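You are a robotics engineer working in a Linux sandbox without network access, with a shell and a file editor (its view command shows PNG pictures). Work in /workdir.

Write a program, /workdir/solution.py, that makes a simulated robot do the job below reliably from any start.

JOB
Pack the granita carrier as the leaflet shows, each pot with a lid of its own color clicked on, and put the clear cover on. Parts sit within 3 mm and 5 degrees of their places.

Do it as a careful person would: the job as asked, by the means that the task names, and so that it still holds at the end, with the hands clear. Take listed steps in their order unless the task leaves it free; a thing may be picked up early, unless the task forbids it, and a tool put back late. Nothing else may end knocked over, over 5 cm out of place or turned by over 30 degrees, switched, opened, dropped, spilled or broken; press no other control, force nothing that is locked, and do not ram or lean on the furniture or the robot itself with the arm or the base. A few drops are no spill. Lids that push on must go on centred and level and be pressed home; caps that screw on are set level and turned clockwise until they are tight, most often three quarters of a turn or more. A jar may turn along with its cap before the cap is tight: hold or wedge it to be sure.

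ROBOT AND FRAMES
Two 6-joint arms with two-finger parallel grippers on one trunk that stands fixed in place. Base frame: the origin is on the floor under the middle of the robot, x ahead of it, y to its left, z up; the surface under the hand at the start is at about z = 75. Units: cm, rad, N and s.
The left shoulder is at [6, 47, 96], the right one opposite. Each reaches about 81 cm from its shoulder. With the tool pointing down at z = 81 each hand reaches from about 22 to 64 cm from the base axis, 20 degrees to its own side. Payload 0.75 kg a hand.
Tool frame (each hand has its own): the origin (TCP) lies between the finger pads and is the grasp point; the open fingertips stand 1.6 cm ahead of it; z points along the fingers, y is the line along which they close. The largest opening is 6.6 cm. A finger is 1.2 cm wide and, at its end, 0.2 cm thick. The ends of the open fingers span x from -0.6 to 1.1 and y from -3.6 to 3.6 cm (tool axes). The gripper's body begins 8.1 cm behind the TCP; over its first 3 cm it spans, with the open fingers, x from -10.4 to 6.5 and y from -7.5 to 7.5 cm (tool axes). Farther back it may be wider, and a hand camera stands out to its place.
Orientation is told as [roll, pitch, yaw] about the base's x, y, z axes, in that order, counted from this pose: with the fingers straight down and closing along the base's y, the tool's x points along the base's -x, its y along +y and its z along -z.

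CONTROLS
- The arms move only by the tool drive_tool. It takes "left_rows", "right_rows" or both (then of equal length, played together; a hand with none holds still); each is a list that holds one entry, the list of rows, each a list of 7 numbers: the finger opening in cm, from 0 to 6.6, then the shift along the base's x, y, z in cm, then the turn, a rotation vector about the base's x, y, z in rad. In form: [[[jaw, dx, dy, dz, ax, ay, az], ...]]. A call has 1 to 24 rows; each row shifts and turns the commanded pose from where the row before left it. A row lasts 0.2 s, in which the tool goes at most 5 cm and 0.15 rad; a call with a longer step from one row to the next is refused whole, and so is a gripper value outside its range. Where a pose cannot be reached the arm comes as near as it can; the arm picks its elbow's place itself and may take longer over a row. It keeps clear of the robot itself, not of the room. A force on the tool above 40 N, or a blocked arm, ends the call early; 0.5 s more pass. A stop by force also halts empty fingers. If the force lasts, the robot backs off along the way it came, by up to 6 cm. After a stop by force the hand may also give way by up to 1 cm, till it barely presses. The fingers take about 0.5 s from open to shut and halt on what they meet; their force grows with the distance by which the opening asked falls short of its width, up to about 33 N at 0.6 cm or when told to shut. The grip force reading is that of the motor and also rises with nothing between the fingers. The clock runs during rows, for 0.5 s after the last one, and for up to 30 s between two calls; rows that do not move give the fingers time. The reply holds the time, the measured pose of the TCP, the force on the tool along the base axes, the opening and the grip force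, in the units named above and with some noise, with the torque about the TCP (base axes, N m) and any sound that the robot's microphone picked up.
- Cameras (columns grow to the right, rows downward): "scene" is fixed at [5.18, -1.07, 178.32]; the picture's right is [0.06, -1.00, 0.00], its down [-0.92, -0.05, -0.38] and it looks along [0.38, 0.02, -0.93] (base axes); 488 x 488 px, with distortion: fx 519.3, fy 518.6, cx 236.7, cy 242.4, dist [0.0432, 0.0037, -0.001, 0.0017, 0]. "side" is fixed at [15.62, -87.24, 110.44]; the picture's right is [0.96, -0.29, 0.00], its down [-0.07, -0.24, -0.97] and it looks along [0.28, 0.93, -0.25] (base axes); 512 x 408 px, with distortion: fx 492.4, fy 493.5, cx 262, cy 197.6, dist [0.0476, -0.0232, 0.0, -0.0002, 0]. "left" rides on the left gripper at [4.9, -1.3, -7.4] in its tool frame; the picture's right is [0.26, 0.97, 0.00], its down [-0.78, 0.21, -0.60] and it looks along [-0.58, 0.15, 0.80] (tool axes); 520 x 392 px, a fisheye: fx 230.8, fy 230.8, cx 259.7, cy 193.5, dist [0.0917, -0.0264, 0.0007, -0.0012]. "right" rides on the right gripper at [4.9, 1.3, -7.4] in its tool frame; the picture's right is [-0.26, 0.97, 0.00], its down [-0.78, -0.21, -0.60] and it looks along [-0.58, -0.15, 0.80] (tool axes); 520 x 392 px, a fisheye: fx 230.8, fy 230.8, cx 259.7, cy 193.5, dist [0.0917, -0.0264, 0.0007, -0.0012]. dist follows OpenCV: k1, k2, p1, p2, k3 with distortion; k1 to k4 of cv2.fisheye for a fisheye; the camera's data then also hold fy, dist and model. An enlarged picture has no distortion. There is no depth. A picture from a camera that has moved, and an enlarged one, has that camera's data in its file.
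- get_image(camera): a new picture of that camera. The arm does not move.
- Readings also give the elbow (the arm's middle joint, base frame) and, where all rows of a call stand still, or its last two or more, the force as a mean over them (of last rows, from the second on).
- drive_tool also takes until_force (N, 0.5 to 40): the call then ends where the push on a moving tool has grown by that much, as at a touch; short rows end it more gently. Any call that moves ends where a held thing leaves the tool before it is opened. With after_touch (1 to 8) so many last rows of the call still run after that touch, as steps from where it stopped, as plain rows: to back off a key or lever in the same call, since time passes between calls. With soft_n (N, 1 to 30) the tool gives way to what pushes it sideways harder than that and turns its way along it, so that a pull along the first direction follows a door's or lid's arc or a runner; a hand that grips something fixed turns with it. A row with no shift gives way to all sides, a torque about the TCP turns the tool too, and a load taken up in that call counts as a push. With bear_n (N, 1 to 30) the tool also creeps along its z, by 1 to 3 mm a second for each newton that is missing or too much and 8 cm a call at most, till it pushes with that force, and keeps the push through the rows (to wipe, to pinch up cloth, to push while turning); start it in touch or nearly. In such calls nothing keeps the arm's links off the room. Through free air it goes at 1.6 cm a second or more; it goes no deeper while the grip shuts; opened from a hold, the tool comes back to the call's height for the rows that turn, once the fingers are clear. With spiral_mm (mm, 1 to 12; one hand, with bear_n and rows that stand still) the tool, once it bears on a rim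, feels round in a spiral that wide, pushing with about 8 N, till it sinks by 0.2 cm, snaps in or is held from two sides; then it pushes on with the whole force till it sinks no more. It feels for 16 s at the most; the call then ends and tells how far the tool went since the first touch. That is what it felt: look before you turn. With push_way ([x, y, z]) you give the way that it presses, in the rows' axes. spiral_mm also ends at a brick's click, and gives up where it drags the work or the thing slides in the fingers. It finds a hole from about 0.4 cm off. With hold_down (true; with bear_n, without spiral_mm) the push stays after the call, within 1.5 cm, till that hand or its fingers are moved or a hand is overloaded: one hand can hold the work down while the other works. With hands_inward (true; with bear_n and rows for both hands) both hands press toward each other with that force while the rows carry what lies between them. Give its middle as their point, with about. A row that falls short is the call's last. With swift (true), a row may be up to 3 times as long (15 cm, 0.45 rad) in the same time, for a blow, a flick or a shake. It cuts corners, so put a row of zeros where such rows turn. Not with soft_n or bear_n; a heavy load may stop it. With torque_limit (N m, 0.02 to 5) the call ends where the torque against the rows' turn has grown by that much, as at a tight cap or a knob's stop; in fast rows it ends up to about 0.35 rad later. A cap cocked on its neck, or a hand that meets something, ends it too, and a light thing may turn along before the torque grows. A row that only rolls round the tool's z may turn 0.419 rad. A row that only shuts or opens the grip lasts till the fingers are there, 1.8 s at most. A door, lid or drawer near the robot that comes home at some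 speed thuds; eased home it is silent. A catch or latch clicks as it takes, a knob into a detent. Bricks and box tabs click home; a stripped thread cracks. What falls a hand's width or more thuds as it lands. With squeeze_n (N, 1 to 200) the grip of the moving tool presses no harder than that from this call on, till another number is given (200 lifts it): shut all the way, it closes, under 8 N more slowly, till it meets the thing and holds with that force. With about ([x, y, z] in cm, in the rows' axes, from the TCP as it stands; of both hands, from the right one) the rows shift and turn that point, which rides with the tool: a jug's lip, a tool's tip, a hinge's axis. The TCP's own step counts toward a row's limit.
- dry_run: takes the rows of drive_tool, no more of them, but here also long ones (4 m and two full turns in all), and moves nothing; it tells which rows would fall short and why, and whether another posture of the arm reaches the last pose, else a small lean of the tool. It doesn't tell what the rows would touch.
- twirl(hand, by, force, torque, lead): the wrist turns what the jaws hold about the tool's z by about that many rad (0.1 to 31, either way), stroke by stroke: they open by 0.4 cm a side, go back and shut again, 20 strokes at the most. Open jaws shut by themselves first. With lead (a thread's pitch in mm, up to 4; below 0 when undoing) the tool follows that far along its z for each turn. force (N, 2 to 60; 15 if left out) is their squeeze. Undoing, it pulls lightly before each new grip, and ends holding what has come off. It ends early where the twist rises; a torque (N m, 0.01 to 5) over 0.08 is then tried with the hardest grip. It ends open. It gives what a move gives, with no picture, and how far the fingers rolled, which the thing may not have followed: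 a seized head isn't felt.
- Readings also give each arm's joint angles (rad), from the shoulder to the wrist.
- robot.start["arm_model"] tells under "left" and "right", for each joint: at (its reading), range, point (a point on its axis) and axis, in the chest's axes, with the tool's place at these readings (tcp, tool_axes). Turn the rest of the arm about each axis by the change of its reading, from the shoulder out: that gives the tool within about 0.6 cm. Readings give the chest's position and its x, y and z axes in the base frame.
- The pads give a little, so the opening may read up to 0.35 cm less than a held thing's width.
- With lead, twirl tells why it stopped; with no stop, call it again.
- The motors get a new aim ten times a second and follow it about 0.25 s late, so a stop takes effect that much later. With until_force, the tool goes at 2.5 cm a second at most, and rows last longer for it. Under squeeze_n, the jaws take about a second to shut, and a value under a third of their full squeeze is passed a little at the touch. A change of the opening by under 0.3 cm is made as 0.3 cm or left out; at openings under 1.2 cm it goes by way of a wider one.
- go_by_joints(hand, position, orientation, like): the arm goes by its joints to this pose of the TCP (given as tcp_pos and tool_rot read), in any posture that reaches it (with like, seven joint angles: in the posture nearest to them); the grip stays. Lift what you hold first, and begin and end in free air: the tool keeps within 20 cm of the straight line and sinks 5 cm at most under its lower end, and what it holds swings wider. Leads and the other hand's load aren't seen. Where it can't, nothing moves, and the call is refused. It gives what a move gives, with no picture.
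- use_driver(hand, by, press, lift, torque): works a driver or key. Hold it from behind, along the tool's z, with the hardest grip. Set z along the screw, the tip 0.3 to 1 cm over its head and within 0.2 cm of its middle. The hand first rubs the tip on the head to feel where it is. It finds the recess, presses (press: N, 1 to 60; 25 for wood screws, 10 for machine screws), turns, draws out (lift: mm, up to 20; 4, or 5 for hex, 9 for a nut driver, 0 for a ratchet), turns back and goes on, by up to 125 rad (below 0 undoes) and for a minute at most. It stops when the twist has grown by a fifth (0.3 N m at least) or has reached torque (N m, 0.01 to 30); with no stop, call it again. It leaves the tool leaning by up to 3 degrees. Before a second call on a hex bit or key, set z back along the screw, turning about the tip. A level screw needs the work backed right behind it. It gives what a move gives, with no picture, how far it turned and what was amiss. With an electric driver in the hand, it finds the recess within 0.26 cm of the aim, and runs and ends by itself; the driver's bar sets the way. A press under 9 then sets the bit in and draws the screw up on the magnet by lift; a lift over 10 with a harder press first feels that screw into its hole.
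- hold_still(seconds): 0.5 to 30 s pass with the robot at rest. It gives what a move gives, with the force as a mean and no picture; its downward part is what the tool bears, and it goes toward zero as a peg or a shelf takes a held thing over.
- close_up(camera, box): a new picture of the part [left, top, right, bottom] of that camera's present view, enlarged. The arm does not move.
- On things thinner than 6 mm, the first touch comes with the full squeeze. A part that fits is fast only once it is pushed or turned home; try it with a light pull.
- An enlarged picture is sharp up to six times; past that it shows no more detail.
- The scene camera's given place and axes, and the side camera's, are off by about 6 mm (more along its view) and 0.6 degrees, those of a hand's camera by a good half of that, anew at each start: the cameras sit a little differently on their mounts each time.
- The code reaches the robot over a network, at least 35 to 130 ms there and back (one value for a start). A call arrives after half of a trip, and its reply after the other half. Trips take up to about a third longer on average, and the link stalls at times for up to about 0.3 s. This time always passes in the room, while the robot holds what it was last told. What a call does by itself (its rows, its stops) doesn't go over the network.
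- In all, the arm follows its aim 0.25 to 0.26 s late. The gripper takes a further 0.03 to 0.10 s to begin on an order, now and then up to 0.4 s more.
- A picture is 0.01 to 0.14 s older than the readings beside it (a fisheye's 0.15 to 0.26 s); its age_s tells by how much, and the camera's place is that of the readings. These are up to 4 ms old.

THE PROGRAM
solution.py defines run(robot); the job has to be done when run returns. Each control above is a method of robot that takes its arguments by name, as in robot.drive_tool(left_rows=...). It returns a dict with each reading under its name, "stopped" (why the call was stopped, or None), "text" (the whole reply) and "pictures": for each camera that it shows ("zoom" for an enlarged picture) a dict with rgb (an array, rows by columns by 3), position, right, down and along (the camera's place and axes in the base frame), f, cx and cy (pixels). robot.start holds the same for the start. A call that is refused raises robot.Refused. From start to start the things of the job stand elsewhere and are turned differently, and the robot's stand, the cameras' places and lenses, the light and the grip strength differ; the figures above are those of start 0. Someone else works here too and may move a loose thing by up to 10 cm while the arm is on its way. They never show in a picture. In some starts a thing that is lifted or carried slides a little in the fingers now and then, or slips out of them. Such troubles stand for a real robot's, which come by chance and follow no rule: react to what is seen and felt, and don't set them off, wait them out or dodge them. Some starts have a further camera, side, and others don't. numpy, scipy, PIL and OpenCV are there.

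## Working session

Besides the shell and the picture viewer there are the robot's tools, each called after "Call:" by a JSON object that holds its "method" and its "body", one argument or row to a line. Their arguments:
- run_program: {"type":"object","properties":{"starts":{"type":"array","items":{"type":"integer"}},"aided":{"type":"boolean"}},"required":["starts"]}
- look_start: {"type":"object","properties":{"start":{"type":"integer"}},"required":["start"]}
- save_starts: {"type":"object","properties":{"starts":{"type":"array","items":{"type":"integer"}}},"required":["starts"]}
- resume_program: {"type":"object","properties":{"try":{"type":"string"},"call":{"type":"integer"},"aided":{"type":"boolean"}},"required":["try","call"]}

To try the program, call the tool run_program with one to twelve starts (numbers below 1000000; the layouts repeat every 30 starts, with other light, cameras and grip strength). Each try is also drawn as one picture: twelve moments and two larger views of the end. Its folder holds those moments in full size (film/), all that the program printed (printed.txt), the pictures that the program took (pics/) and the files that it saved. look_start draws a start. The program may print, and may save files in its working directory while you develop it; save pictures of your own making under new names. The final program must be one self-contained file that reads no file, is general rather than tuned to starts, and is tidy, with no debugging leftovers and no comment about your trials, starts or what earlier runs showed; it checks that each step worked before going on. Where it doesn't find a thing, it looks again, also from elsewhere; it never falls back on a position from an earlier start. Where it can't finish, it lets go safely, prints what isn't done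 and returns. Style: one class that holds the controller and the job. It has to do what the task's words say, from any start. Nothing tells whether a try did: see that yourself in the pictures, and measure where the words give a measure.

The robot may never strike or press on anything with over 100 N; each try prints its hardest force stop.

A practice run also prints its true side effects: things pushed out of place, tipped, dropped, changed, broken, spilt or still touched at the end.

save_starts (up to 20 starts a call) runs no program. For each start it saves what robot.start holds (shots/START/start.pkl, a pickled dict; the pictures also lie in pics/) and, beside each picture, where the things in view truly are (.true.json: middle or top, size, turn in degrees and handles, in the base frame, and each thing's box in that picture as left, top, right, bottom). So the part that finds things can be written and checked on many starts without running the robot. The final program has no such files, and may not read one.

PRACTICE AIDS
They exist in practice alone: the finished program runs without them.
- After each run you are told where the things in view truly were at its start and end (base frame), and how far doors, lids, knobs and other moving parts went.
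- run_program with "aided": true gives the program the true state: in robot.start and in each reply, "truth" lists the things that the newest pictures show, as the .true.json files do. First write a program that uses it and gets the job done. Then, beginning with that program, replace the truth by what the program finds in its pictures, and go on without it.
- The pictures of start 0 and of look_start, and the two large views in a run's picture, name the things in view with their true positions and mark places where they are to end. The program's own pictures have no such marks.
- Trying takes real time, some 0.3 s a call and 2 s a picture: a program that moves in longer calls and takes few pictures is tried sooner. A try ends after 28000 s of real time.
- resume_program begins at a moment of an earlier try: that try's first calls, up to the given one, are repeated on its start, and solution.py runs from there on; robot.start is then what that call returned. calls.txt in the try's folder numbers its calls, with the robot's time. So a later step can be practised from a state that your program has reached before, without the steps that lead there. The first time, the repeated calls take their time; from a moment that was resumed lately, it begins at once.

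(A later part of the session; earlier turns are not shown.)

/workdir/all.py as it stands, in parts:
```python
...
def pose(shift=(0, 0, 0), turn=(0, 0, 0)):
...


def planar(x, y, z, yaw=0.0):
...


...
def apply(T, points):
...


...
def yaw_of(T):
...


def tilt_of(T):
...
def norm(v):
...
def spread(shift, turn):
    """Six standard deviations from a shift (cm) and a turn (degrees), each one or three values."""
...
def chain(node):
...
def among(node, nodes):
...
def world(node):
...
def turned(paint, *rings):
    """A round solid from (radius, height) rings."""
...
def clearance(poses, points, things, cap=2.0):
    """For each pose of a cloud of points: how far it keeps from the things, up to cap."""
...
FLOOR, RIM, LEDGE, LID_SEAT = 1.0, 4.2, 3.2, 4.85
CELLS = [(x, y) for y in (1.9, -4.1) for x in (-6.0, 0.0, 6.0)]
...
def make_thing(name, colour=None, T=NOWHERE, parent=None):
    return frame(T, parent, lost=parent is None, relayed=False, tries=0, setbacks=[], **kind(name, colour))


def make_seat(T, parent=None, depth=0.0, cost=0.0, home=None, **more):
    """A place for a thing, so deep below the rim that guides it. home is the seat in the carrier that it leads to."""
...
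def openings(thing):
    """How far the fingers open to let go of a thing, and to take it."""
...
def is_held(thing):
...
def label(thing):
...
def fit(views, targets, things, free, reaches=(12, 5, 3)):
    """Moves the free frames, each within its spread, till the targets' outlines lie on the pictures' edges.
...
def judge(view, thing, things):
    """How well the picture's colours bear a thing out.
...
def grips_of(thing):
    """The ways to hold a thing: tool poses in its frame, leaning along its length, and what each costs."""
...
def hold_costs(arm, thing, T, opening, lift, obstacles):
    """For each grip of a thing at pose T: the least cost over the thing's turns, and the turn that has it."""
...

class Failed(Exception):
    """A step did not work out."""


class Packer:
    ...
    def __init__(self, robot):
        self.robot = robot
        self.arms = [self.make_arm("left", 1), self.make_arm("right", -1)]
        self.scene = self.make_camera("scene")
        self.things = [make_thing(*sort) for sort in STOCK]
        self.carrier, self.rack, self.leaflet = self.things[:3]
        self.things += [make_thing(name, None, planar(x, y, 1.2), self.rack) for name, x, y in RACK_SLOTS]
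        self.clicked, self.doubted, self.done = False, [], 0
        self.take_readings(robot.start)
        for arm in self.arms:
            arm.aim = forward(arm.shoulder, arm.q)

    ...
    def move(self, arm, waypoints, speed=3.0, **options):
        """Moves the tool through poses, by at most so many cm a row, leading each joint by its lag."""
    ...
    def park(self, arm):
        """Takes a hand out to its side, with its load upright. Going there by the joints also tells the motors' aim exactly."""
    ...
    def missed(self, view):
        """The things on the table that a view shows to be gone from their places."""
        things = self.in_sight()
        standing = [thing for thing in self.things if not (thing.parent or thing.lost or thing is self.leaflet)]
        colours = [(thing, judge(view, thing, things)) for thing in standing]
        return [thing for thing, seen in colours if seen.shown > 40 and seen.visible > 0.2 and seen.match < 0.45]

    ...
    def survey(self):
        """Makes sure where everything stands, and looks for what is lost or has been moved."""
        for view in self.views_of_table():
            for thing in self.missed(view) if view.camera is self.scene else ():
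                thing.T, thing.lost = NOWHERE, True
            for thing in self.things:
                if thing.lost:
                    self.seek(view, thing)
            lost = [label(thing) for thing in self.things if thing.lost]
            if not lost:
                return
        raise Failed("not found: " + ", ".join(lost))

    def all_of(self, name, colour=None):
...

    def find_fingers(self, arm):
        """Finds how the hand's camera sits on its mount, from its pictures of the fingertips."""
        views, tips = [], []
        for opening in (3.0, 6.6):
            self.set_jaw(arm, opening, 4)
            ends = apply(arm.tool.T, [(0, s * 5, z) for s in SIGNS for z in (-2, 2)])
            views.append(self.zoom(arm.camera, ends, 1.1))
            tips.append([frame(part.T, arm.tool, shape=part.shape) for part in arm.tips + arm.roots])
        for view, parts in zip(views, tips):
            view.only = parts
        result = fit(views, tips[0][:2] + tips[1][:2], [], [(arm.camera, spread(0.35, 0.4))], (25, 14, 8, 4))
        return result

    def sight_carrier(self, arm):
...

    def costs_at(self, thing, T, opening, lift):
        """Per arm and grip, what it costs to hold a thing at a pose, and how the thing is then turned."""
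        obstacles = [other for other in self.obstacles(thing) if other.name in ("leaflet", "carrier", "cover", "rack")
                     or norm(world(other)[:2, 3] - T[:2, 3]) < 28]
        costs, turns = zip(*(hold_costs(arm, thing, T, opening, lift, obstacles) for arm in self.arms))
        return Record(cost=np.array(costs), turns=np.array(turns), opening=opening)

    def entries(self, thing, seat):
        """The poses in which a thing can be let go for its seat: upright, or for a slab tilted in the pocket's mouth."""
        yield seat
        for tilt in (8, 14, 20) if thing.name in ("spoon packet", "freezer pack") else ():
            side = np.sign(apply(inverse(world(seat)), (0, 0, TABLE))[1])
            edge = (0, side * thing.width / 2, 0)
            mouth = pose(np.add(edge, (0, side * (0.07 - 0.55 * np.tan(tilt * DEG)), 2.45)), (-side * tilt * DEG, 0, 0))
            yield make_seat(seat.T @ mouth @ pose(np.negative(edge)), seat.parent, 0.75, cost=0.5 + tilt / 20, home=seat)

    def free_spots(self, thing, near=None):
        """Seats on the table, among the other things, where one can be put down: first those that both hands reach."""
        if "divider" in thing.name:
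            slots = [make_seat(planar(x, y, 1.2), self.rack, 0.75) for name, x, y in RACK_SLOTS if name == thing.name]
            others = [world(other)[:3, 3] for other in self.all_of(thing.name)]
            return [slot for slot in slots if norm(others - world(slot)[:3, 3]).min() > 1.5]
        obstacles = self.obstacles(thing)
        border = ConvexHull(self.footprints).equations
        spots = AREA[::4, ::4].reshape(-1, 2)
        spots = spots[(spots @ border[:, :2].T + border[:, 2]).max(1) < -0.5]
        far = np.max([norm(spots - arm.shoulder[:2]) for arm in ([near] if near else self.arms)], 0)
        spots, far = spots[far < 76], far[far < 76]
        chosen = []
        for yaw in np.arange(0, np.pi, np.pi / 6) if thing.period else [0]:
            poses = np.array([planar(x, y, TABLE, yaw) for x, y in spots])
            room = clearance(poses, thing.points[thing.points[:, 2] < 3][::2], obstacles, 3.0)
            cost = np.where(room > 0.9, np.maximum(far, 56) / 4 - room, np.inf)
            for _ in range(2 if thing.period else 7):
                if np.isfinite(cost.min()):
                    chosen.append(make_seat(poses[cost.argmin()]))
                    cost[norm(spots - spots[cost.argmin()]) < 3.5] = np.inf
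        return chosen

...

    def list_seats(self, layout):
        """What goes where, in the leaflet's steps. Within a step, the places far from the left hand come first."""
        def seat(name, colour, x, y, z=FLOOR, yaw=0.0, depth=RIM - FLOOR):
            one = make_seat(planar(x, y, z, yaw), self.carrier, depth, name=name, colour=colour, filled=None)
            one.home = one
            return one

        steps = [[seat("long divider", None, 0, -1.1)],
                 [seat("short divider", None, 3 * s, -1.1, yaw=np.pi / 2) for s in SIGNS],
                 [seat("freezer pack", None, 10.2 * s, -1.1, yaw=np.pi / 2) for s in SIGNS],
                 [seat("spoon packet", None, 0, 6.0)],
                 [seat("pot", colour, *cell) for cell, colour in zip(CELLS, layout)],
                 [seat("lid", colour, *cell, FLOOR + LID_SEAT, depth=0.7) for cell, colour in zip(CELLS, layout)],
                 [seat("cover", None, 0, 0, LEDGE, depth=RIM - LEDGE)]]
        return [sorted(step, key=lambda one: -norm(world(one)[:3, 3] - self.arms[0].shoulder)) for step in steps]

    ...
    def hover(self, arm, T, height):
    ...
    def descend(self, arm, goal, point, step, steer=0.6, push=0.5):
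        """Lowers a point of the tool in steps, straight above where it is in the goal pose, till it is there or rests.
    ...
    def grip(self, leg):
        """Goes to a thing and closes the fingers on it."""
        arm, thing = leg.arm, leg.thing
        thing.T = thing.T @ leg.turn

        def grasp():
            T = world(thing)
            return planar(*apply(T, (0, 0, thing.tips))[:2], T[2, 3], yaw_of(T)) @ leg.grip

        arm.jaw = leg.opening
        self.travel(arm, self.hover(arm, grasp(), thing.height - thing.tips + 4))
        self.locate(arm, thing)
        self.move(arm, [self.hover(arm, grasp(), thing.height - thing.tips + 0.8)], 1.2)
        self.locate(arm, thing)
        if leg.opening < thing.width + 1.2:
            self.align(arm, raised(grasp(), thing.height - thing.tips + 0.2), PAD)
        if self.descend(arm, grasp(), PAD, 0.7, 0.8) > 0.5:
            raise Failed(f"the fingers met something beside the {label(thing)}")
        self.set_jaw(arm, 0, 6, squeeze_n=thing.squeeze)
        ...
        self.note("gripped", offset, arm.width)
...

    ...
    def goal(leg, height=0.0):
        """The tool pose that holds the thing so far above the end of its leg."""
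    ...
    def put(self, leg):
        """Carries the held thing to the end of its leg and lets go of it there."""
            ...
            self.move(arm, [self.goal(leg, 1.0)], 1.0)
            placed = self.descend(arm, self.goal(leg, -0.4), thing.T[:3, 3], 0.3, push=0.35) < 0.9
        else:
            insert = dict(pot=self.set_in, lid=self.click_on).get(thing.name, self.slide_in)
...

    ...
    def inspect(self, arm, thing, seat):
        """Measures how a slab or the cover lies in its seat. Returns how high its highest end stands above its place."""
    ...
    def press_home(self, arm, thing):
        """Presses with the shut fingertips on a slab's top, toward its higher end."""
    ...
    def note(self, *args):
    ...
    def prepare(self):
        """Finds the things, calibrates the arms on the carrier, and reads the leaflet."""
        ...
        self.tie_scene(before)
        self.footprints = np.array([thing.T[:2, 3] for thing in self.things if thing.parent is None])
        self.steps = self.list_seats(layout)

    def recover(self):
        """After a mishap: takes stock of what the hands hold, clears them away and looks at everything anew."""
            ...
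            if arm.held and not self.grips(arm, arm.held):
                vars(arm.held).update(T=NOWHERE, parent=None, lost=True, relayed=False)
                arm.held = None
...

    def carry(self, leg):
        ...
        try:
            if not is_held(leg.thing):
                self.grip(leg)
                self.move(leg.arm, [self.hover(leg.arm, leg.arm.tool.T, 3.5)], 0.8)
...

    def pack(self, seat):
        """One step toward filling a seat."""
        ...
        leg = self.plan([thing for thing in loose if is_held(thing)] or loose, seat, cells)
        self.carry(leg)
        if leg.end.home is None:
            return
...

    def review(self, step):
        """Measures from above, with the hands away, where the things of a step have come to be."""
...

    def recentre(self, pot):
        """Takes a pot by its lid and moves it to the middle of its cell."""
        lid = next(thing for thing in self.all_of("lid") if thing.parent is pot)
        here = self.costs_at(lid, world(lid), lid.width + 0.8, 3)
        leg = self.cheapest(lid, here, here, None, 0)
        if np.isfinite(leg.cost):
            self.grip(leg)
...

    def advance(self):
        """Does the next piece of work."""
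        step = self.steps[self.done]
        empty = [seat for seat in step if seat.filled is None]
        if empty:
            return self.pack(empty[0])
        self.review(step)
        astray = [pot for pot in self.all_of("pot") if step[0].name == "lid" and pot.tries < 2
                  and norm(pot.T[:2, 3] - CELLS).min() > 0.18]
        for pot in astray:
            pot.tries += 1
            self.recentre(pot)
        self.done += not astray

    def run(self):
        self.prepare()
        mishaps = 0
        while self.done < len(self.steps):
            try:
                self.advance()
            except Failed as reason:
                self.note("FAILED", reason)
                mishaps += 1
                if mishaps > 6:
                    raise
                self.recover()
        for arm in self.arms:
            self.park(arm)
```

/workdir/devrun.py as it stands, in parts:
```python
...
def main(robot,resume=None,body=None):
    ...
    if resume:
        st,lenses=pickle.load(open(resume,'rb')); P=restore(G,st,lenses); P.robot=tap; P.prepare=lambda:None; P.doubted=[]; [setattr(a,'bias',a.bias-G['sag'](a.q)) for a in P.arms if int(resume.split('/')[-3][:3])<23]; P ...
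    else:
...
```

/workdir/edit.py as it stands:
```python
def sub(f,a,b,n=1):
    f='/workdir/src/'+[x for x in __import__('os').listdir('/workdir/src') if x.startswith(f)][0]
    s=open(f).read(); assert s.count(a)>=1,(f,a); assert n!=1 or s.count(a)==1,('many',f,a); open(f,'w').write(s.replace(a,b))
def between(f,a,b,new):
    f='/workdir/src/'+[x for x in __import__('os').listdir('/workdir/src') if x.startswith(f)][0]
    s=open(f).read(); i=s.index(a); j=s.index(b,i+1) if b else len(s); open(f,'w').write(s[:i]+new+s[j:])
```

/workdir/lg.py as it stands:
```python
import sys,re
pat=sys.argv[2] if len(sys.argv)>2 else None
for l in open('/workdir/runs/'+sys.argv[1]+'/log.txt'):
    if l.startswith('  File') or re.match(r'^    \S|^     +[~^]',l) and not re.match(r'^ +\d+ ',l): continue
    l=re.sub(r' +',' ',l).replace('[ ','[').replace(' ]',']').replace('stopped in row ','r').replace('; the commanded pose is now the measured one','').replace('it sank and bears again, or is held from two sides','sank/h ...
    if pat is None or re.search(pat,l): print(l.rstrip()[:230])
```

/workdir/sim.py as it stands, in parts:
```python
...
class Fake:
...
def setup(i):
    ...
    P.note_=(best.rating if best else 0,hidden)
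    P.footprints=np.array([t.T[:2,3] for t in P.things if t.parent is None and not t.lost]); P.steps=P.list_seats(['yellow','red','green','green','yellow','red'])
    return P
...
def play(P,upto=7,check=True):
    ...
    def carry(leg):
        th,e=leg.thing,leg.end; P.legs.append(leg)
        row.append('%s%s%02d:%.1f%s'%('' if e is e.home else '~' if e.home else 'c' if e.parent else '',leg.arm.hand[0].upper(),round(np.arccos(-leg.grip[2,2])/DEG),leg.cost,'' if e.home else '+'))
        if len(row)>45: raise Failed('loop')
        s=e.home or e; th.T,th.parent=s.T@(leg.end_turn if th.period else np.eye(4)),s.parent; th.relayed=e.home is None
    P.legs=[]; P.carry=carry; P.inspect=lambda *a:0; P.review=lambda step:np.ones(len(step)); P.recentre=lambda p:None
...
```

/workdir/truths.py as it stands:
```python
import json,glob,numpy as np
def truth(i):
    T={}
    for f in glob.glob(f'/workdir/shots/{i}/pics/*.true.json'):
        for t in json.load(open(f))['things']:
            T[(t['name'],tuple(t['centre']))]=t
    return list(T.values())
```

```bash
cd /workdir && python3 lg.py 027_start2 | awk '$1>=140 && $1<=245' | cut -c1-200
```

```text
 149 down [1.44 -0.43 0.98 0.61 -1.19 -0.46] [6.2 3.5 10.3]
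 153 obs [] share [0.95] n [596] fix [0.05 -0.5 1.06 0.45 0.59 0.27] carri [-0.04 -0.3 -0. 0. -0. -0.12] w 0.99
 153 RESULT [-0.28 0.08 0.71 0.72 0.01 -0.01] [41.5 0.4 39.3 1.4 43.3 0.7 27.4 8.8]
 153 show [14, 15]
 153 PACK step 1 call 153 t 294
 153 leg short divider right 37.50 1.32 [57.6 -2.31 76.]
 155 obs [16] share [0.96 0.89] n [153 59] fix [-0.04 -0.08 2.73 0.09 0.03 0.] rack [-1.32 0.73 0. 0. 0. -0.21] short [1.47 0.31 0. -0. -0. 0.04] w 2.39
 157 obs [17] share [0.98 0.89] n [118 49] fix [0.07 0.03 0.05 0.61 0.21 -0.] rack [0.4 -1.15 -0. 0. -0. -0.39] short [-2.45 -0.58 -0.01 1.23 0. 0.16] w 2.39
 161 gripped [0.13 0.15 -0.08] 0.30
 164 obs [18] share [0.82 0.93] n [27 361] fix [0.05 0. 1.25 0.35 0.16 0.01] short [2.7 -0.1 0.03 -0.51 -0.58 -0.08] carri [-0. -0.19 -0. 0. -0. -0.08] w 0.30
 167 obs [19, 20] share [0.83 0.95] n [49 697] fix [0.47 0.02 1.64 0.29 0.08 0.03] short [-2.29 -0.11 0.22 -1.13 2.48 -0.68] carri [0.02 0.21 -0. 0. -0. 0.06] w 0.30
 174 aligned [0.1 -0.45 33.43 0.13 -0.35 0.2]
 180 down [2.85 -1.31 30.59 1.18 -1.74 -0.7] [-8.9 -15. 3.4]
 184 obs [21, 22] share [0.78 0.93] n [43 633] fix [0.21 -0.1 1.16 0.36 0.11 0.] short [-0.17 -0.12 0.42 -0.26 -0.18 -0.11] carri [-0. -0.03 -0. -0. -0. 0.03] w 0.30
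 188 aligned [-0.24 -0.04 32.99 0.17 0.05 0.01]
 195 down [0.34 0.31 27.68 0.62 -0.8 -0.07] [1.9 1. 6.6]
 199 obs [23, 24] share [0.81 0.97] n [46 709] fix [0.26 0.33 0.96 0.25 0.05 0.03] short [0.48 -0. 0.67 -0.03 -1.08 -0.15] carri [0. 0.02 -0. -0. -0. -0.] w 0.30
 202 aligned [0.02 0.21 34.75 -0.58 0.13 0.17]
 210 down [2.33 -1.38 28.83 0.4 -1.03 -0.79] [1.1 0.6 6.1]
 211 FAILED the short divider did not go into place
 215 PACK step 1 call 215 t 344
 215 leg short divider right 38.20 1.99 [57.6 -2.31 76.]
 218 obs [25] share [0.88 0.95] n [29 363] fix [0.08 0.03 1.26 0.3 0.14 0.] short [-0.57 0.38 -0.87 -0.09 1.14 0.92] carri [0.09 -0.33 -0. 0. -0. 0.] w 0.30
 221 obs [26, 27] share [0.76 0.97] n [44 715] fix [0.29 0.34 1.16 0.31 0.08 -0.] short [0.12 -0.15 -2.15 0.52 1.75 -0.09] carri [-0.03 0.27 -0. 0. -0. -0.01] w 0.30
 224 aligned [0.04 -0.22 35.61 0.48 -0.66 -0.29]
 238 down [0.75 1. 2.81 1.67 -2. 0.05] [-1.5 0.9 10.]
 242 obs [] share [0.96] n [606] fix [-0.28 -0.44 1.87 0.44 0.38 0.27] carri [0.02 0.02 -0. 0. -0. -0.01] w 0.99
 242 RESULT [-0.11 -0.01 0.57 -0.23 0.46 -0.01] [19.9 -2.9 33. 1.2 35.6 0.6 24.9 8.7]
 242 show [28, 29]
 242 PACK step 1 call 242 t 368
 245 show [30]
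 245 REVIEW [0.99 0.91 0.91] [29.93 -10.87 9.69 -172.65 -63.07 60.64]
 245 PACK step 2 call 245 t 372
 245 leg freezer pack right 22.50 0.58 [58.72 -15.47 76.]
```

```bash
cd /workdir && cp -r src src_v3 && python3 - <<'E'
from edit import *
between('i_','    def costs_at(','    def entries(','''    def stop(self, thing, seat, opening, slant=np.eye(4)):
        """Per arm and grip, what it costs to hold a thing at a seat, and how the thing is then turned.

        rest is what it will cost to go on from there.
        """
        T = world(seat)
        obstacles = [other for other in self.obstacles(thing) if other.name in ("leaflet", "carrier", "cover", "rack")
                     or norm(world(other)[:2, 3] - T[:2, 3]) < 28]
        costs, turns = zip(*(hold_costs(arm, thing, T @ slant, opening, seat.depth + 1, obstacles) for arm in self.arms))
        return Record(thing=thing, seat=seat, opening=opening, cost=np.array(costs) + seat.cost,
                      turns=slant @ np.array(turns), rest=0.0)

''')
between('i_','    def free_spots(','    def list_seats(','''    def free_spots(self, thing):
        """Seats among the other things where one can be put down: some that both hands reach, and some for each hand."""
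        if "divider" in thing.name:
            slots = [make_seat(planar(x, y, 1.2), self.rack, 0.75) for name, x, y in RACK_SLOTS if name == thing.name]
            others = [world(other)[:3, 3] for other in self.all_of(thing.name)]
            return [slot for slot in slots if norm(others - world(slot)[:3, 3]).min() > 1.5]
        spots = AREA[::4, ::4].reshape(-1, 2)
        spots = spots[(spots @ self.border[:, :2].T + self.border[:, 2]).max(1) < -1.5]
        reaches = np.array([norm(spots - arm.shoulder[:2]) for arm in self.arms])
        chosen = []
        for yaw in np.arange(0, np.pi, np.pi / 6) if thing.period else [0]:
            poses = np.array([planar(x, y, TABLE, yaw) for x, y in spots])
            room = clearance(poses, thing.points[thing.points[:, 2] < 3][::2], self.obstacles(thing), 3.0)
            fits = (room > 0.9) & ((apply(planar(0, 0, 0, yaw), thing.points[::9])[:, None, :2] + spots)
                                   @ self.border[:, :2].T + self.border[:, 2] < 1.5).all((0, 2))
            for reach, count in zip((reaches.max(0), *reaches), (2, 1, 1) if thing.period else (10, 3, 3)):
                cost = np.where(fits & (reach < 76), np.maximum(reach, 54) / 4 + reaches.max(0) / 20 - room, np.inf)
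                for _ in range(count):
                    if np.isfinite(cost.min()):
                        chosen.append(make_seat(poses[cost.argmin()], depth=1.0))
                        fits &= norm(spots - spots[cost.argmin()]) > 3
                        cost[~fits] = np.inf
        return chosen

    def starts(self, thing):
        """The ways to begin with a thing: as it is held, or with the fingers wide or narrow, and on a slab also aslant."""
        if is_held(thing):
            cost = np.array([[0 if arm.held is thing else np.inf] for arm in self.arms])
            return [Record(thing=thing, opening=0, cost=cost, turns=np.tile(np.eye(4), (2, 1, 1, 1)))]
        ways = [(openings(thing)[1], 0, 0), (round(thing.width + 1, 1), 0, 0.7)]
        if thing.name in ("spoon packet", "freezer pack") and thing.parent is None:
            ways += [(openings(thing)[1], sign * tilt, 0.5 + tilt / 20) for sign in SIGNS for tilt in (6, 12)]
        return [self.stop(thing, make_seat(world(thing), depth=2.0, cost=cost), opening,
                          pose((0, 0, thing.tips), (tilt * DEG, 0, 0)) @ pose((0, 0, -thing.tips)))
                for opening, tilt, cost in ways]

    def leg(self, here, there):
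        """The best hand and grip from one stop to another. Two easy legs cost less than one hard one."""
        grips, costs = grips_of(here.thing)
        total = here.cost + there.cost + costs
        for arm, tried, place in here.thing.setbacks:
            if place is None or norm(place - world(there.seat)[:3, 3]) < 2.5:
                alike = np.einsum("nij,ij->n", grips[:, :3, :3], tried[:3, :3]) > 2.97
                total[[one is arm for one in self.arms]] += 0.4 + alike
        hand, grip = np.unravel_index(total.argmin(), total.shape)
        return Record(cost=total.min() ** 2 + 4.5 + there.rest, thing=here.thing, arm=self.arms[hand], end=there.seat,
                      grip=grips[grip], opening=here.opening, turn=here.turns[hand, grip], end_turn=there.turns[hand, grip])

    def cheapest(self, starts, ends):
        return min(itertools.starmap(self.leg, itertools.product(starts, ends)), key=lambda leg: leg.cost)

    def plan(self, things, seat, spare=()):
        """The next leg on the cheapest way of one of some like things to a seat, which may lead over relay spots."""
        twin = make_thing(seat.name, seat.colour)
        mover, (narrow, wide) = things[0] if is_held(things[0]) else twin, openings(twin)
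        starts = [start for thing in things for start in self.starts(thing)]
        best = self.cheapest(starts, [self.stop(mover, end, narrow) for end in self.entries(twin, seat)])
        if best.cost > 11 and not (np.isfinite(best.cost) and max(thing.relays for thing in things) > 2):
            ends = [self.stop(twin, end, narrow) for end in self.entries(twin, seat)]
            relays = [self.stop(twin, spot, wide) for spot in [*self.free_spots(twin), *spare]]
            for onward in (ends, ends + relays):
                for relay in relays:
                    relay.rest = self.cheapest([relay], onward).cost
            if mover is not twin:
                relays = [Record(**vars(self.stop(mover, relay.seat, wide)) | dict(rest=relay.rest)) for relay in relays]
            best = min([best, self.cheapest(starts, relays)] if relays else [best], key=lambda leg: leg.cost)
        return best

''')
sub('c_','relayed=False, tries=0','relays=0, tries=0')
sub('k_','lost=True, relayed=False)','lost=True)')
sub('k_','''        self.footprints = np.array([thing.T[:2, 3] for thing in self.things if thing.parent is None])
''','''        feet = [apply(thing.T, thing.points[thing.points[:, 2] < 1]) for thing in self.things if thing.parent is None]
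        self.border = ConvexHull(np.vstack(feet)[:, :2]).equations
''')
between('k_','        try:\n            if not is_held(leg.thing):','    def pack(','''        place = None
        try:
            if not is_held(leg.thing):
                self.grip(leg)
                self.move(leg.arm, [self.hover(leg.arm, leg.arm.tool.T, 3.5)], 0.8)
            place = world(leg.end)[:3, 3]
            self.put(leg)
        except Failed:
            leg.thing.setbacks.append((leg.arm, leg.grip, place))
            raise
        leg.thing.relays += leg.end.home is None
        self.doubted = []

''')
sub('k_','''        self.carry(leg)
        if leg.end''','''        if not np.isfinite(leg.cost):
            raise Failed(f"no hand can bring the {label(seat)} to its place")
        self.carry(leg)
        if leg.end''')
sub('k_','''        here = self.costs_at(lid, world(lid), lid.width + 0.8, 3)
        leg = self.cheapest(lid, here, here, None, 0)
''','''        here = self.stop(lid, make_seat(world(lid), depth=2.0), lid.width + 0.8)
        leg = self.leg(here, here)
''')
sub('j_','''        thing.T = thing.T @ leg.turn

''','''
''')
sub('j_','T[2, 3], yaw_of(T)) @ leg.grip','T[2, 3], yaw_of(T)) @ leg.turn @ leg.grip')
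sub('j_','''            placed = self.descend(arm, self.goal(leg, -0.4), thing.T[:3, 3], 0.3, push=0.35) < 0.9
''','''            if placed := self.descend(arm, self.goal(leg, 0.3), thing.T[:3, 3], 0.35, push=0.7) < 0.4:
                self.descend(arm, self.goal(leg, -0.3), thing.T[:3, 3], 0.25, push=0.35)
''')
s=open('sim.py').read()
s=s.replace("P.footprints=np.array([t.T[:2,3] for t in P.things if t.parent is None and not t.lost]);","P.footprints=np.vstack([apply(t.T,t.points[t.points[:,2]<1]) for t in P.things if t.parent is None])[:,:2]; P.border=ConvexHull(P.footprints).equations;")
s=s.replace("th.relayed=e.home is None","th.relays+=e.home is None")
s=s.replace("""row.append('%s%s%02d:%.1f%s'%('' if e is e.home else '~' if e.home else 'c' if e.parent else '',leg.arm.hand[0].upper(),round(np.arccos(-leg.grip[2,2])/DEG),leg.cost,'' if e.home else '+'))""",
"""row.append('%s%s%s%02d%s'%('n' if leg.opening<th.width+1.1 else '/' if tilt_of(leg.turn)>.01 else '','' if e is e.home else '~' if e.home else 'c' if e.parent else '',leg.arm.hand[0].upper(),round(np.arccos(-leg.grip[2,2])/DEG),':%.1f'%(leg.cost-4.5)**.5 if e.home else '+'))""")
open('sim.py','w').write(s)
E
(python3 sim.py 7 $(seq 0 14) > o1.txt 2>&1 &) ; python3 sim.py 7 $(seq 15 29) > o2.txt 2>&1; sleep 25; cat o1.txt o2.txt
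```

```text
0 46s R23:0.5 | R23:0.4 L30:1.2 | R08:0.2 R00+L23:0.5 | R38:1.6 | L38+R15:1.1 L45:1.9 L45:2.3 L38+R38:2.0 L30:1.0 L30:1.9 | R38:2.6 R38:2.4 L45:2.1 L45:2.6 L38:1.4 L23:1.7 | R30:0.9 |
1 17s R23:0.6 | R15:0.4 L30:1.0 | R15:0.3 /R45+L15:0.4 | R38:1.8 | L45:1.9 L38:1.1 L30:1.0 L30:0.6 L38:2.1 L15:1.1 | L45:2.4 L38:1.5 L30:1.5 L30:1.0 L23:1.4 L23:1.3 | R23:1.2 |
2 89s R45:1.9 | R30:0.5 R38:1.2 | R15:0.5 nR15+L38:1.2 | ~R38:3.5 | L15+R52:2.9 L38+R15:1.5 L38+R38:2.2 L45:1.9 L00+R45:3.7 L38+R38:1.4 | L00+R30:2.0 R38:2.5 L00+R38:1.8 L45:2.2 L45:3.2 L38:1.8 | R60:3.4 |
3 26s L30:1.2 | L45:1.5 L30:0.6 | R23:0.5 R15+L23:0.4 | ~R38:2.8 | L45:2.3 L38:1.1 L30:1.2 L38:2.1 L30:0.6 L45+L15:1.2 | L45:2.5 L38:1.5 L38:1.5 L23:2.3 L30:1.0 L23:1.3 | R52:2.0 |
4 76s R30:1.2 | R23:0.7 R38:2.3 | R15:0.4 L60:2.5 | ~R30:2.7 | L30+R38:2.0 L30+R38:1.8 L38+R23:1.3 L23+R45:3.3 L23+R30:0.7 L30+R38:1.3 | R38:2.2 R38:1.8 L00+R23:1.3 L00+R45:2.5 L45+R30:0.9 L00+R38:1.3 | R60:2.2 |
5 46s R08:0.3 | R00:0.1 R08:0.1 | R00:0.1 R08:0.7 | ~R08:1.9 | R45:1.9 L23+R30:1.0 L30+R38:1.0 L15+R30:0.9 L23+R23:1.4 L52+R23:1.0 | R23:0.9 R15:1.2 R15:0.7 R30:1.1 L00+R23:0.7 L38:1.9 | R15:0.4 |
6 64s R15:0.5 | R08:0.1 R08:0.4 | R08:0.2 R30:1.0 | ~R15:1.9 | R52:1.6 L23+R30:0.7 L30+R23:0.9 L23+R15:0.4 L38+R23:1.3 L23+R23:0.5 | R23:1.2 R38:1.6 L08+R23:0.7 L15+R15:0.6 L08+R30:1.0 L15+R23:0.6 | R15:0.7 |
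7 47s R00:0.2 | R00:0.1 R00:0.1 | R00:0.1 R23:0.8 | R08:0.9 | R38:1.3 L30+R23:0.9 L38+R23:0.7 L15+R23:0.6 L15+R23:1.0 L52+R23:0.6 | R30:1.1 R23:0.8 L00+R15:0.6 R45:2.5 L00+R23:0.6 L38:2.1 | R08:0.1 |
8 17s L30:0.8 | L30:1.0 L23:0.5 | R23:0.5 R00+L15:0.3 | ~R30:2.5 | L38:1.5 L30:0.7 L30:0.9 L23:1.4 L23:0.5 L15:1.0 | L38:1.8 L30:1.1 L30:1.3 L23:1.2 L23:0.9 L30:1.8 | R52:1.7 |
9 48s R15:0.3 | R08:0.1 R08:0.5 | R00:0.1 R38:1.4 | R23:1.3 | R45:1.6 L30+R30:0.7 L30+R23:0.8 L15+R23:1.2 L15+R15:0.5 L23+R23:0.5 | R23:1.4 R15:0.7 R23:1.0 R38:2.4 L00+R15:0.5 L00+R23:0.6 | R15:0.4 |
10 42s R15:0.4 | R08:0.1 R08:0.2 | R00:0.1 R23:0.6 | ~R15:1.8 | R45:1.7 L30+R30:0.7 L38+R30:0.8 R30:0.7 L30+R23:1.3 L60+R23:0.8 | L00+R30:1.1 R23:1.3 R23:0.7 L00+R15:0.6 L00+R23:0.8 L38:2.0 | R15:0.5 |
11 29s R23:0.6 | R23:0.5 L30:0.7 | R15:0.2 R08+L23:0.4 | R38:2.0 | L45:2.2 L38:1.1 L38:1.2 L38:2.2 L30:0.6 L23:1.3 | L45:2.7 L38:1.5 L38:1.5 L30:1.9 L30:1.1 L23:1.4 | R30:1.2 |
15 49s R15:0.8 | R23:0.4 L45:1.5 | R15:0.3 R23+L30:0.7 | ~R38:2.2 | L30+R23:1.2 L45:2.1 L45:2.3 L30+R38:1.9 L38:1.2 L30:1.8 | L38+R23:1.1 L45:2.5 L00+R30:1.4 L45:2.6 L38:1.8 L38:1.6 | R30:1.3 |
16 57s R30:1.1 | R23:0.3 R30:1.0 | R15:0.3 R52:2.0 | ~R23:2.5 | L30+R52:3.6 L23+R52:2.9 L30+R52:3.8 L52:2.7 L08+R52+R38:2.7 L38+R52+R30:1.1 | R38:2.5 R38:2.5 R30:1.6 L00+R30:1.1 L00+R45:2.1 L38:2.4 | R60:2.2 |
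17 27s R23:0.9 | R23:0.8 L30:0.8 | R08:0.5 R30+L15:0.3 | ~R38:2.2 | L45:2.0 L38:1.1 L45:2.3 L38:2.0 L30:0.6 L15:1.2 | L45:2.5 L38:1.8 L38:1.5 L38:3.9 L30:0.8 L23:1.4 | R30:1.8 |
18 33s R15:0.5 | R15:0.2 R23:0.9 | R08:0.2 R52:2.2 | R08:0.7 | L00+R38:1.8 L45:2.5 L38:2.3 L38:3.1 L38:2.2 L45+R23:1.3 | L00+R38:1.8 L45:2.3 L45:3.5 L38:2.3 L38:2.1 L23:2.1 | R15:0.6 |
19 32s L30:1.1 | R23:0.5 R45:1.5 | R15:0.3 R08+L23:0.5 | ~R30:2.8 | L52:2.8 L45:1.8 L38:1.4 L30:0.9 L38:1.9 L23:1.3 | R38:2.3 L45:2.5 L38:1.6 L30:1.2 L30:1.7 L23:1.1 | R52:2.2 |
20 17s L15:0.8 | R30:0.7 L23:0.4 | R23:0.4 R15+L15:0.3 | ~L38:2.2 | L38:1.3 L30:0.7 L30:0.7 L23:1.3 L23:0.5 L15:1.0 | L38:1.6 L30:1.2 L30:1.2 L23:1.2 L23:0.9 L23:1.3 | R52:1.5 |
21 31s L23:1.2 | R23:0.7 L23:0.8 | R15:0.3 R08+L23:0.4 | ~R30:2.5 | L45:2.1 L38:1.2 L38:1.1 L23:1.8 L30:1.1 L15:1.2 | L15+R23:1.3 L38:1.6 L38:1.6 L23:1.5 L30:1.0 L23:1.3 | R52:1.8 |
22 22s R23:0.7 | R23:0.4 L23:0.6 | R08:0.3 R08+L23:0.5 | ~R38:2.3 | L45:1.9 L30:1.2 L30:0.9 L30:0.5 L23:1.4 L45+L15:1.0 | L45:2.4 L38:2.2 L30:1.4 L23:0.9 L23:1.3 L23:1.1 | R30:1.8 |
23 23s L30:1.1 | R23:0.7 L30:0.7 | R08:0.4 R15+L23:0.4 | ~R30:2.4 | L45:2.2 L38:1.2 L38:1.2 L38:2.0 L30:0.6 L15:1.3 | L45:2.7 L38:1.5 L38:1.6 L30:1.8 L30:1.1 L23:1.4 | R52:1.9 |
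24 32s R15:0.5 | R15:0.3 L30:1.1 | R08:0.2 ~R23:2.4 | R38:1.5 | L23+R15:1.0 L45:1.8 L45:1.8 L08+R38:1.8 L30:1.0 L45+R30:0.8 | L23+R15:0.9 R30:2.4 R38:2.1 L38:2.3 L30:1.4 L23:1.6 | R23:0.9 |
25 42s R23:0.9 | R15:0.3 R23:0.6 | R15:0.2 R45:1.5 | ~R15:2.3 | L15+R23:1.4 L23+R30:0.9 L30+R23:1.4 L45:1.7 L45+R38:1.8 L30:2.0 | L15+R23:1.2 R38:1.4 R30:1.5 L45:2.2 L45:2.6 L38:1.9 | R52:1.7 |
26 30s R23:0.7 | R23:0.3 R30:1.0 | R08:0.3 R00+L23:0.5 | ~R30:2.2 | L08+R23:1.2 L45:1.9 L45:2.2 L30:1.1 L38:2.4 L30:1.5 | L00+R23:1.0 L45:2.3 L45:2.4 L30:1.5 L38:2.2 L23:1.5 | R30:1.8 |
27 11s R23:0.6 | R15:0.3 L30:0.8 | R08:0.2 L60:2.3 | R38:1.8 | L45:2.0 L38:1.2 L38:1.1 L30:0.6 L23:1.5 L15:1.1 | L45:2.5 L38:1.9 L38:1.5 L30:1.0 L23:1.5 L23:1.3 | R23:1.0 |
28 35s R23:0.8 | R23:0.5 L30:0.9 | R15:0.3 R15+L23:0.5 | ~R38:2.1 | L15+R23:1.2 L38:1.4 L38:1.4 L45:2.9 L52:2.9 L23:1.6 | L52:3.4 L38:2.0 L38:1.9 L38:2.2 L30:1.3 L23:1.4 | R30:1.6 |
29 105s R38:1.2 | R30:0.7 R45:1.9 | R23:0.3 R15+L45:1.3 | ~R30:2.7 | L23+R38:2.0 L30+R38:1.8 L30+R23:1.3 L23+R45:3.4 L52:2.5 L45+R38:1.3 | L23+R30:1.7 L23+R38:1.7 R30:1.9 L00+R45:2.7 L00+R30:1.0 L23+R38:1.4 | R38:3.6 |
```

```bash
cd /workdir && tail -3 o1.txt | cut -c1-250 && python3 - <<'E'
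from edit import *
sub('h_','''            lost = [label(thing) for thing in self.things if thing.lost]
            if not lost:
                return
        raise Failed("not found: " + ", ".join(lost))
''','''            if not any(thing.lost for thing in self.things):
                return
        if self.carrier.lost or self.leaflet.lost:
            raise Failed("the carrier and the leaflet are not both to be found")
''')
sub('k_','''        feet = [apply(thing.T, thing.points[thing.points[:, 2] < 1]) for thing in self.things if thing.parent is None]
''','''        feet = [apply(thing.T, thing.points[thing.points[:, 2] < 1]) for thing in self.on_table()]
''')
sub('h_','''        standing = [thing for thing in self.things if not (thing.parent or thing.lost or thing is self.leaflet)]
        colours = [(thing, judge(view, thing, things)) for thing in standing]
''','''        colours = [(thing, judge(view, thing, things)) for thing in self.on_table() if thing is not self.leaflet]
''')
sub('h_','''        for thing in self.things:
            if thing.parent is None and thing is not self.carrier:
''','''        for thing in self.on_table():
            if thing is not self.carrier:
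''')
sub('h_','''    def find_fingers(''','''    def on_table(self):
        return [thing for thing in self.things if not (thing.parent or thing.lost)]

    def find_fingers(''')
sub('h_','''        result = fit(views, tips[0][:2] + tips[1][:2], [], [(arm.camera, spread(0.35, 0.4))], (25, 14, 8, 4))
        return result
''','''        fit(views, tips[0][:2] + tips[1][:2], [], [(arm.camera, spread(0.35, 0.4))], (25, 14, 8, 4))
''')
sub('g_','self.clicked, self.doubted, self.done = False, [], 0','self.clicked, self.doubted, self.border, self.steps, self.done = False, [], None, [], 0')
between('k_','    def pack(','    def review(','''    def candidates(self, seat):
        """The things that could fill a seat; but one that is in a hand or astray in the carrier is dealt with first."""
        packed = [one.filled for step in self.steps for one in step]
        loose = [thing for thing in self.all_of(seat.name, seat.colour) if not (among(thing, packed) or chain(thing)[-1].lost)] 
        return [thing for thing in loose if is_held(thing)] or [thing for thing in loose if thing.parent is self.carrier] or loose

    def pack(self, seat):
        """One leg toward filling a seat."""
        if not (things := self.candidates(seat)):
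            raise Failed(f"no {label(seat)} is to be found")
        pots = [pot for pot in self.all_of("pot") if pot.parent is self.carrier]
        if seat.name == "lid" and seat.parent is self.carrier:
            seat.parent = min(pots, key=lambda pot: norm(pot.T[:2, 3] - seat.T[:2, 3]))
            seat.T = planar(0, 0, LID_SEAT)
        cells = [make_seat(one.T, one.parent, one.depth) for one in self.steps[self.done] if one.name == "pot"
                 and one is not seat and all(norm(pot.T[:2, 3] - one.T[:2, 3]) > 3 for pot in pots)]
        leg = self.plan(things, seat, cells)
        if not np.isfinite(leg.cost):
            raise Failed(f"no hand can bring the {label(seat)} to its place")
        self.carry(leg)
        if leg.end.home and (not leg.thing.period or self.settle(leg.arm, leg.thing, seat)):
            seat.filled, self.mishaps = leg.thing, 0

    def settle(self, arm, thing, seat):
        """Makes sure that a slab or the cover is fully down. One that stays up is taken again, twice at most."""
        for _ in range(0 if thing.name == "cover" else 3):
            if self.inspect(arm, thing, seat) < 0.3:
                return True
            self.press_home(arm, thing)
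        thing.tries += 1
        return self.inspect(arm, thing, seat) < 0.3 or thing.tries > 2

''')
sub('k_','chain(thing)[-1].lost)] \n','world(thing)[2, 3] < 0)]\n')
between('k_','    def advance(',None,'''    def advance(self):
        """Does the next piece of work."""
        if not self.steps:
            return self.prepare()
        step = self.steps[self.done]
        empty = [seat for seat in step if seat.filled is None]
        if empty:
            return self.pack(empty[0])
        self.review(step)
        astray = [pot for pot in self.all_of("pot") if step[0].name == "lid" and pot.tries < 2
                  and norm(pot.T[:2, 3] - CELLS).min() > 0.18]
        for pot in astray:
            pot.tries += 1
            self.recentre(pot)
        self.done += not astray

    def wind_up(self):
        """Puts down what a hand still holds, and takes both hands away."""
        for arm in self.arms:
            try:
                if arm.held and (spots := self.free_spots(arm.held)):
                    self.put(self.cheapest(self.starts(arm.held), [self.stop(arm.held, spot, 6.6) for spot in spots]))
                self.park(arm)
            except (Failed, self.robot.Refused) as reason:
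                print(f"The {arm.hand} hand could not be cleared: {reason}.")

    def run(self):
        """Works through the steps. After a mishap it takes stock and goes on, unless mishaps keep coming."""
        upset = None
        while (not self.steps or self.done < len(self.steps)) and self.mishaps <= PATIENCE:
            try:
                if upset:
                    self.recover()
                upset = None
                self.advance()
            except (Failed, self.robot.Refused) as reason:
                self.note("FAILED", reason)
                upset, self.mishaps = reason, self.mishaps + 1
        self.wind_up()
        if upset:
            left = [label(seat) for step in self.steps for seat in step if seat.filled is None]
            print(f"Gave up: {upset}. Not packed: {', '.join(left) if self.steps else 'everything'}.")
''')
sub('g_','self.clicked, self.doubted, self.border, self.steps, self.done = False, [], None, [], 0','''self.clicked, self.doubted, self.border = False, [], None
        self.steps, self.done, self.mishaps = [], 0, 0''')
sub('f_','class Failed(Exception):','PATIENCE = 7\n\n\nclass Failed(Exception):')
s=open('devrun.py').read()
s=s.replace("P.prepare=lambda:None; P.doubted=[]; [setattr(a,'bias',a.bias-G['sag'](a.q)) for a in P.arms if int(resume.split('/')[-3][:3])<23];","P.doubted=[];")
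open('devrun.py','w').write(s)
E
cp stub.py solution.py; cat solution.py; python3 sim.py 5 8 | cut -c1-200; python3 -m pyflakes all.py 2>/dev/null | head
```

```text
12 69s R30:1.8 | R23:0.6 R45:1.5 | R15:0.4 R38+L30:0.8 | ~R38:3.0 | L23+R38:2.3 L38+R23:1.3 L52:2.7 L38:1.2 L45:3.0 L30:1.7 | L15+R30:1.8 R38:2.1 L23+R38:1.7 L38:1.6 L45:2.4 L38:1.7 | R60:2.4 |
13 21s R23:0.5 | R23:0.3 L30:0.9 | R08:0.2 ~R23:2.4 | R38:1.7 | L52:2.7 L38:1.3 L38:1.2 L38:2.2 L30:0.8 L23:1.4 | L52:3.2 L38:1.9 L38:1.7 L38:2.1 L30:1.2 L23:1.4 | R23:1.0 |
14 20s R23:0.7 | R23:0.4 L30:0.9 | R08:0.2 L38:1.1 | ~R38:2.2 | L08+R23:1.4 L38:1.2 L38:1.2 L30:0.7 L38:1.9 L38:2.4 | L00+R23:1.1 L38:1.6 L38:1.6 L30:1.9 L30:1.6 L23:1.3 | R23:1.4 |
import sys; sys.path.insert(0,'/workdir')
import devrun
def run(robot): devrun.main(robot)
8 18s L30:0.8 | L30:1.0 L23:0.5 | R23:0.5 R00+L15:0.3 | ~R30:2.5 | L38:1.5 L30:0.7 L30:0.9 L23:1.4 L23:0.5 L15:1.0 |Traceback (most recent call last):
  File "<stdin>", line 111, in <module>
  File "/workdir/edit.py", line 3, in sub
    s=open(f).read(); assert s.count(a)>=1,(f,a); assert n!=1 or s.count(a)==1,('many',f,a); open(f,'w').write(s.replace(a,b))
                             ^^^^^^^^^^^^^
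AssertionError: ('/workdir/src/f_paths.py', 'class Failed(Exception):')
```

```bash
cd /workdir && python3 - <<'E'
from edit import *
sub('g_','class Failed(Exception):','PATIENCE = 7\n\n\nclass Failed(Exception):')
s=open('devrun.py').read()
s=s.replace("P.prepare=lambda:None; P.doubted=[]; [setattr(a,'bias',a.bias-G['sag'](a.q)) for a in P.arms if int(resume.split('/')[-3][:3])<23];","P.doubted=[];")
open('devrun.py','w').write(s)
E
grep -n "relayed\|footprints\|costs_at" src/*.py; python3 sim.py 3 8 | cut -c1-200
```

```text
8 10s L30:0.8 | L30:1.0 L23:0.5 | R23:0.5 R00+L15:0.3 |
```

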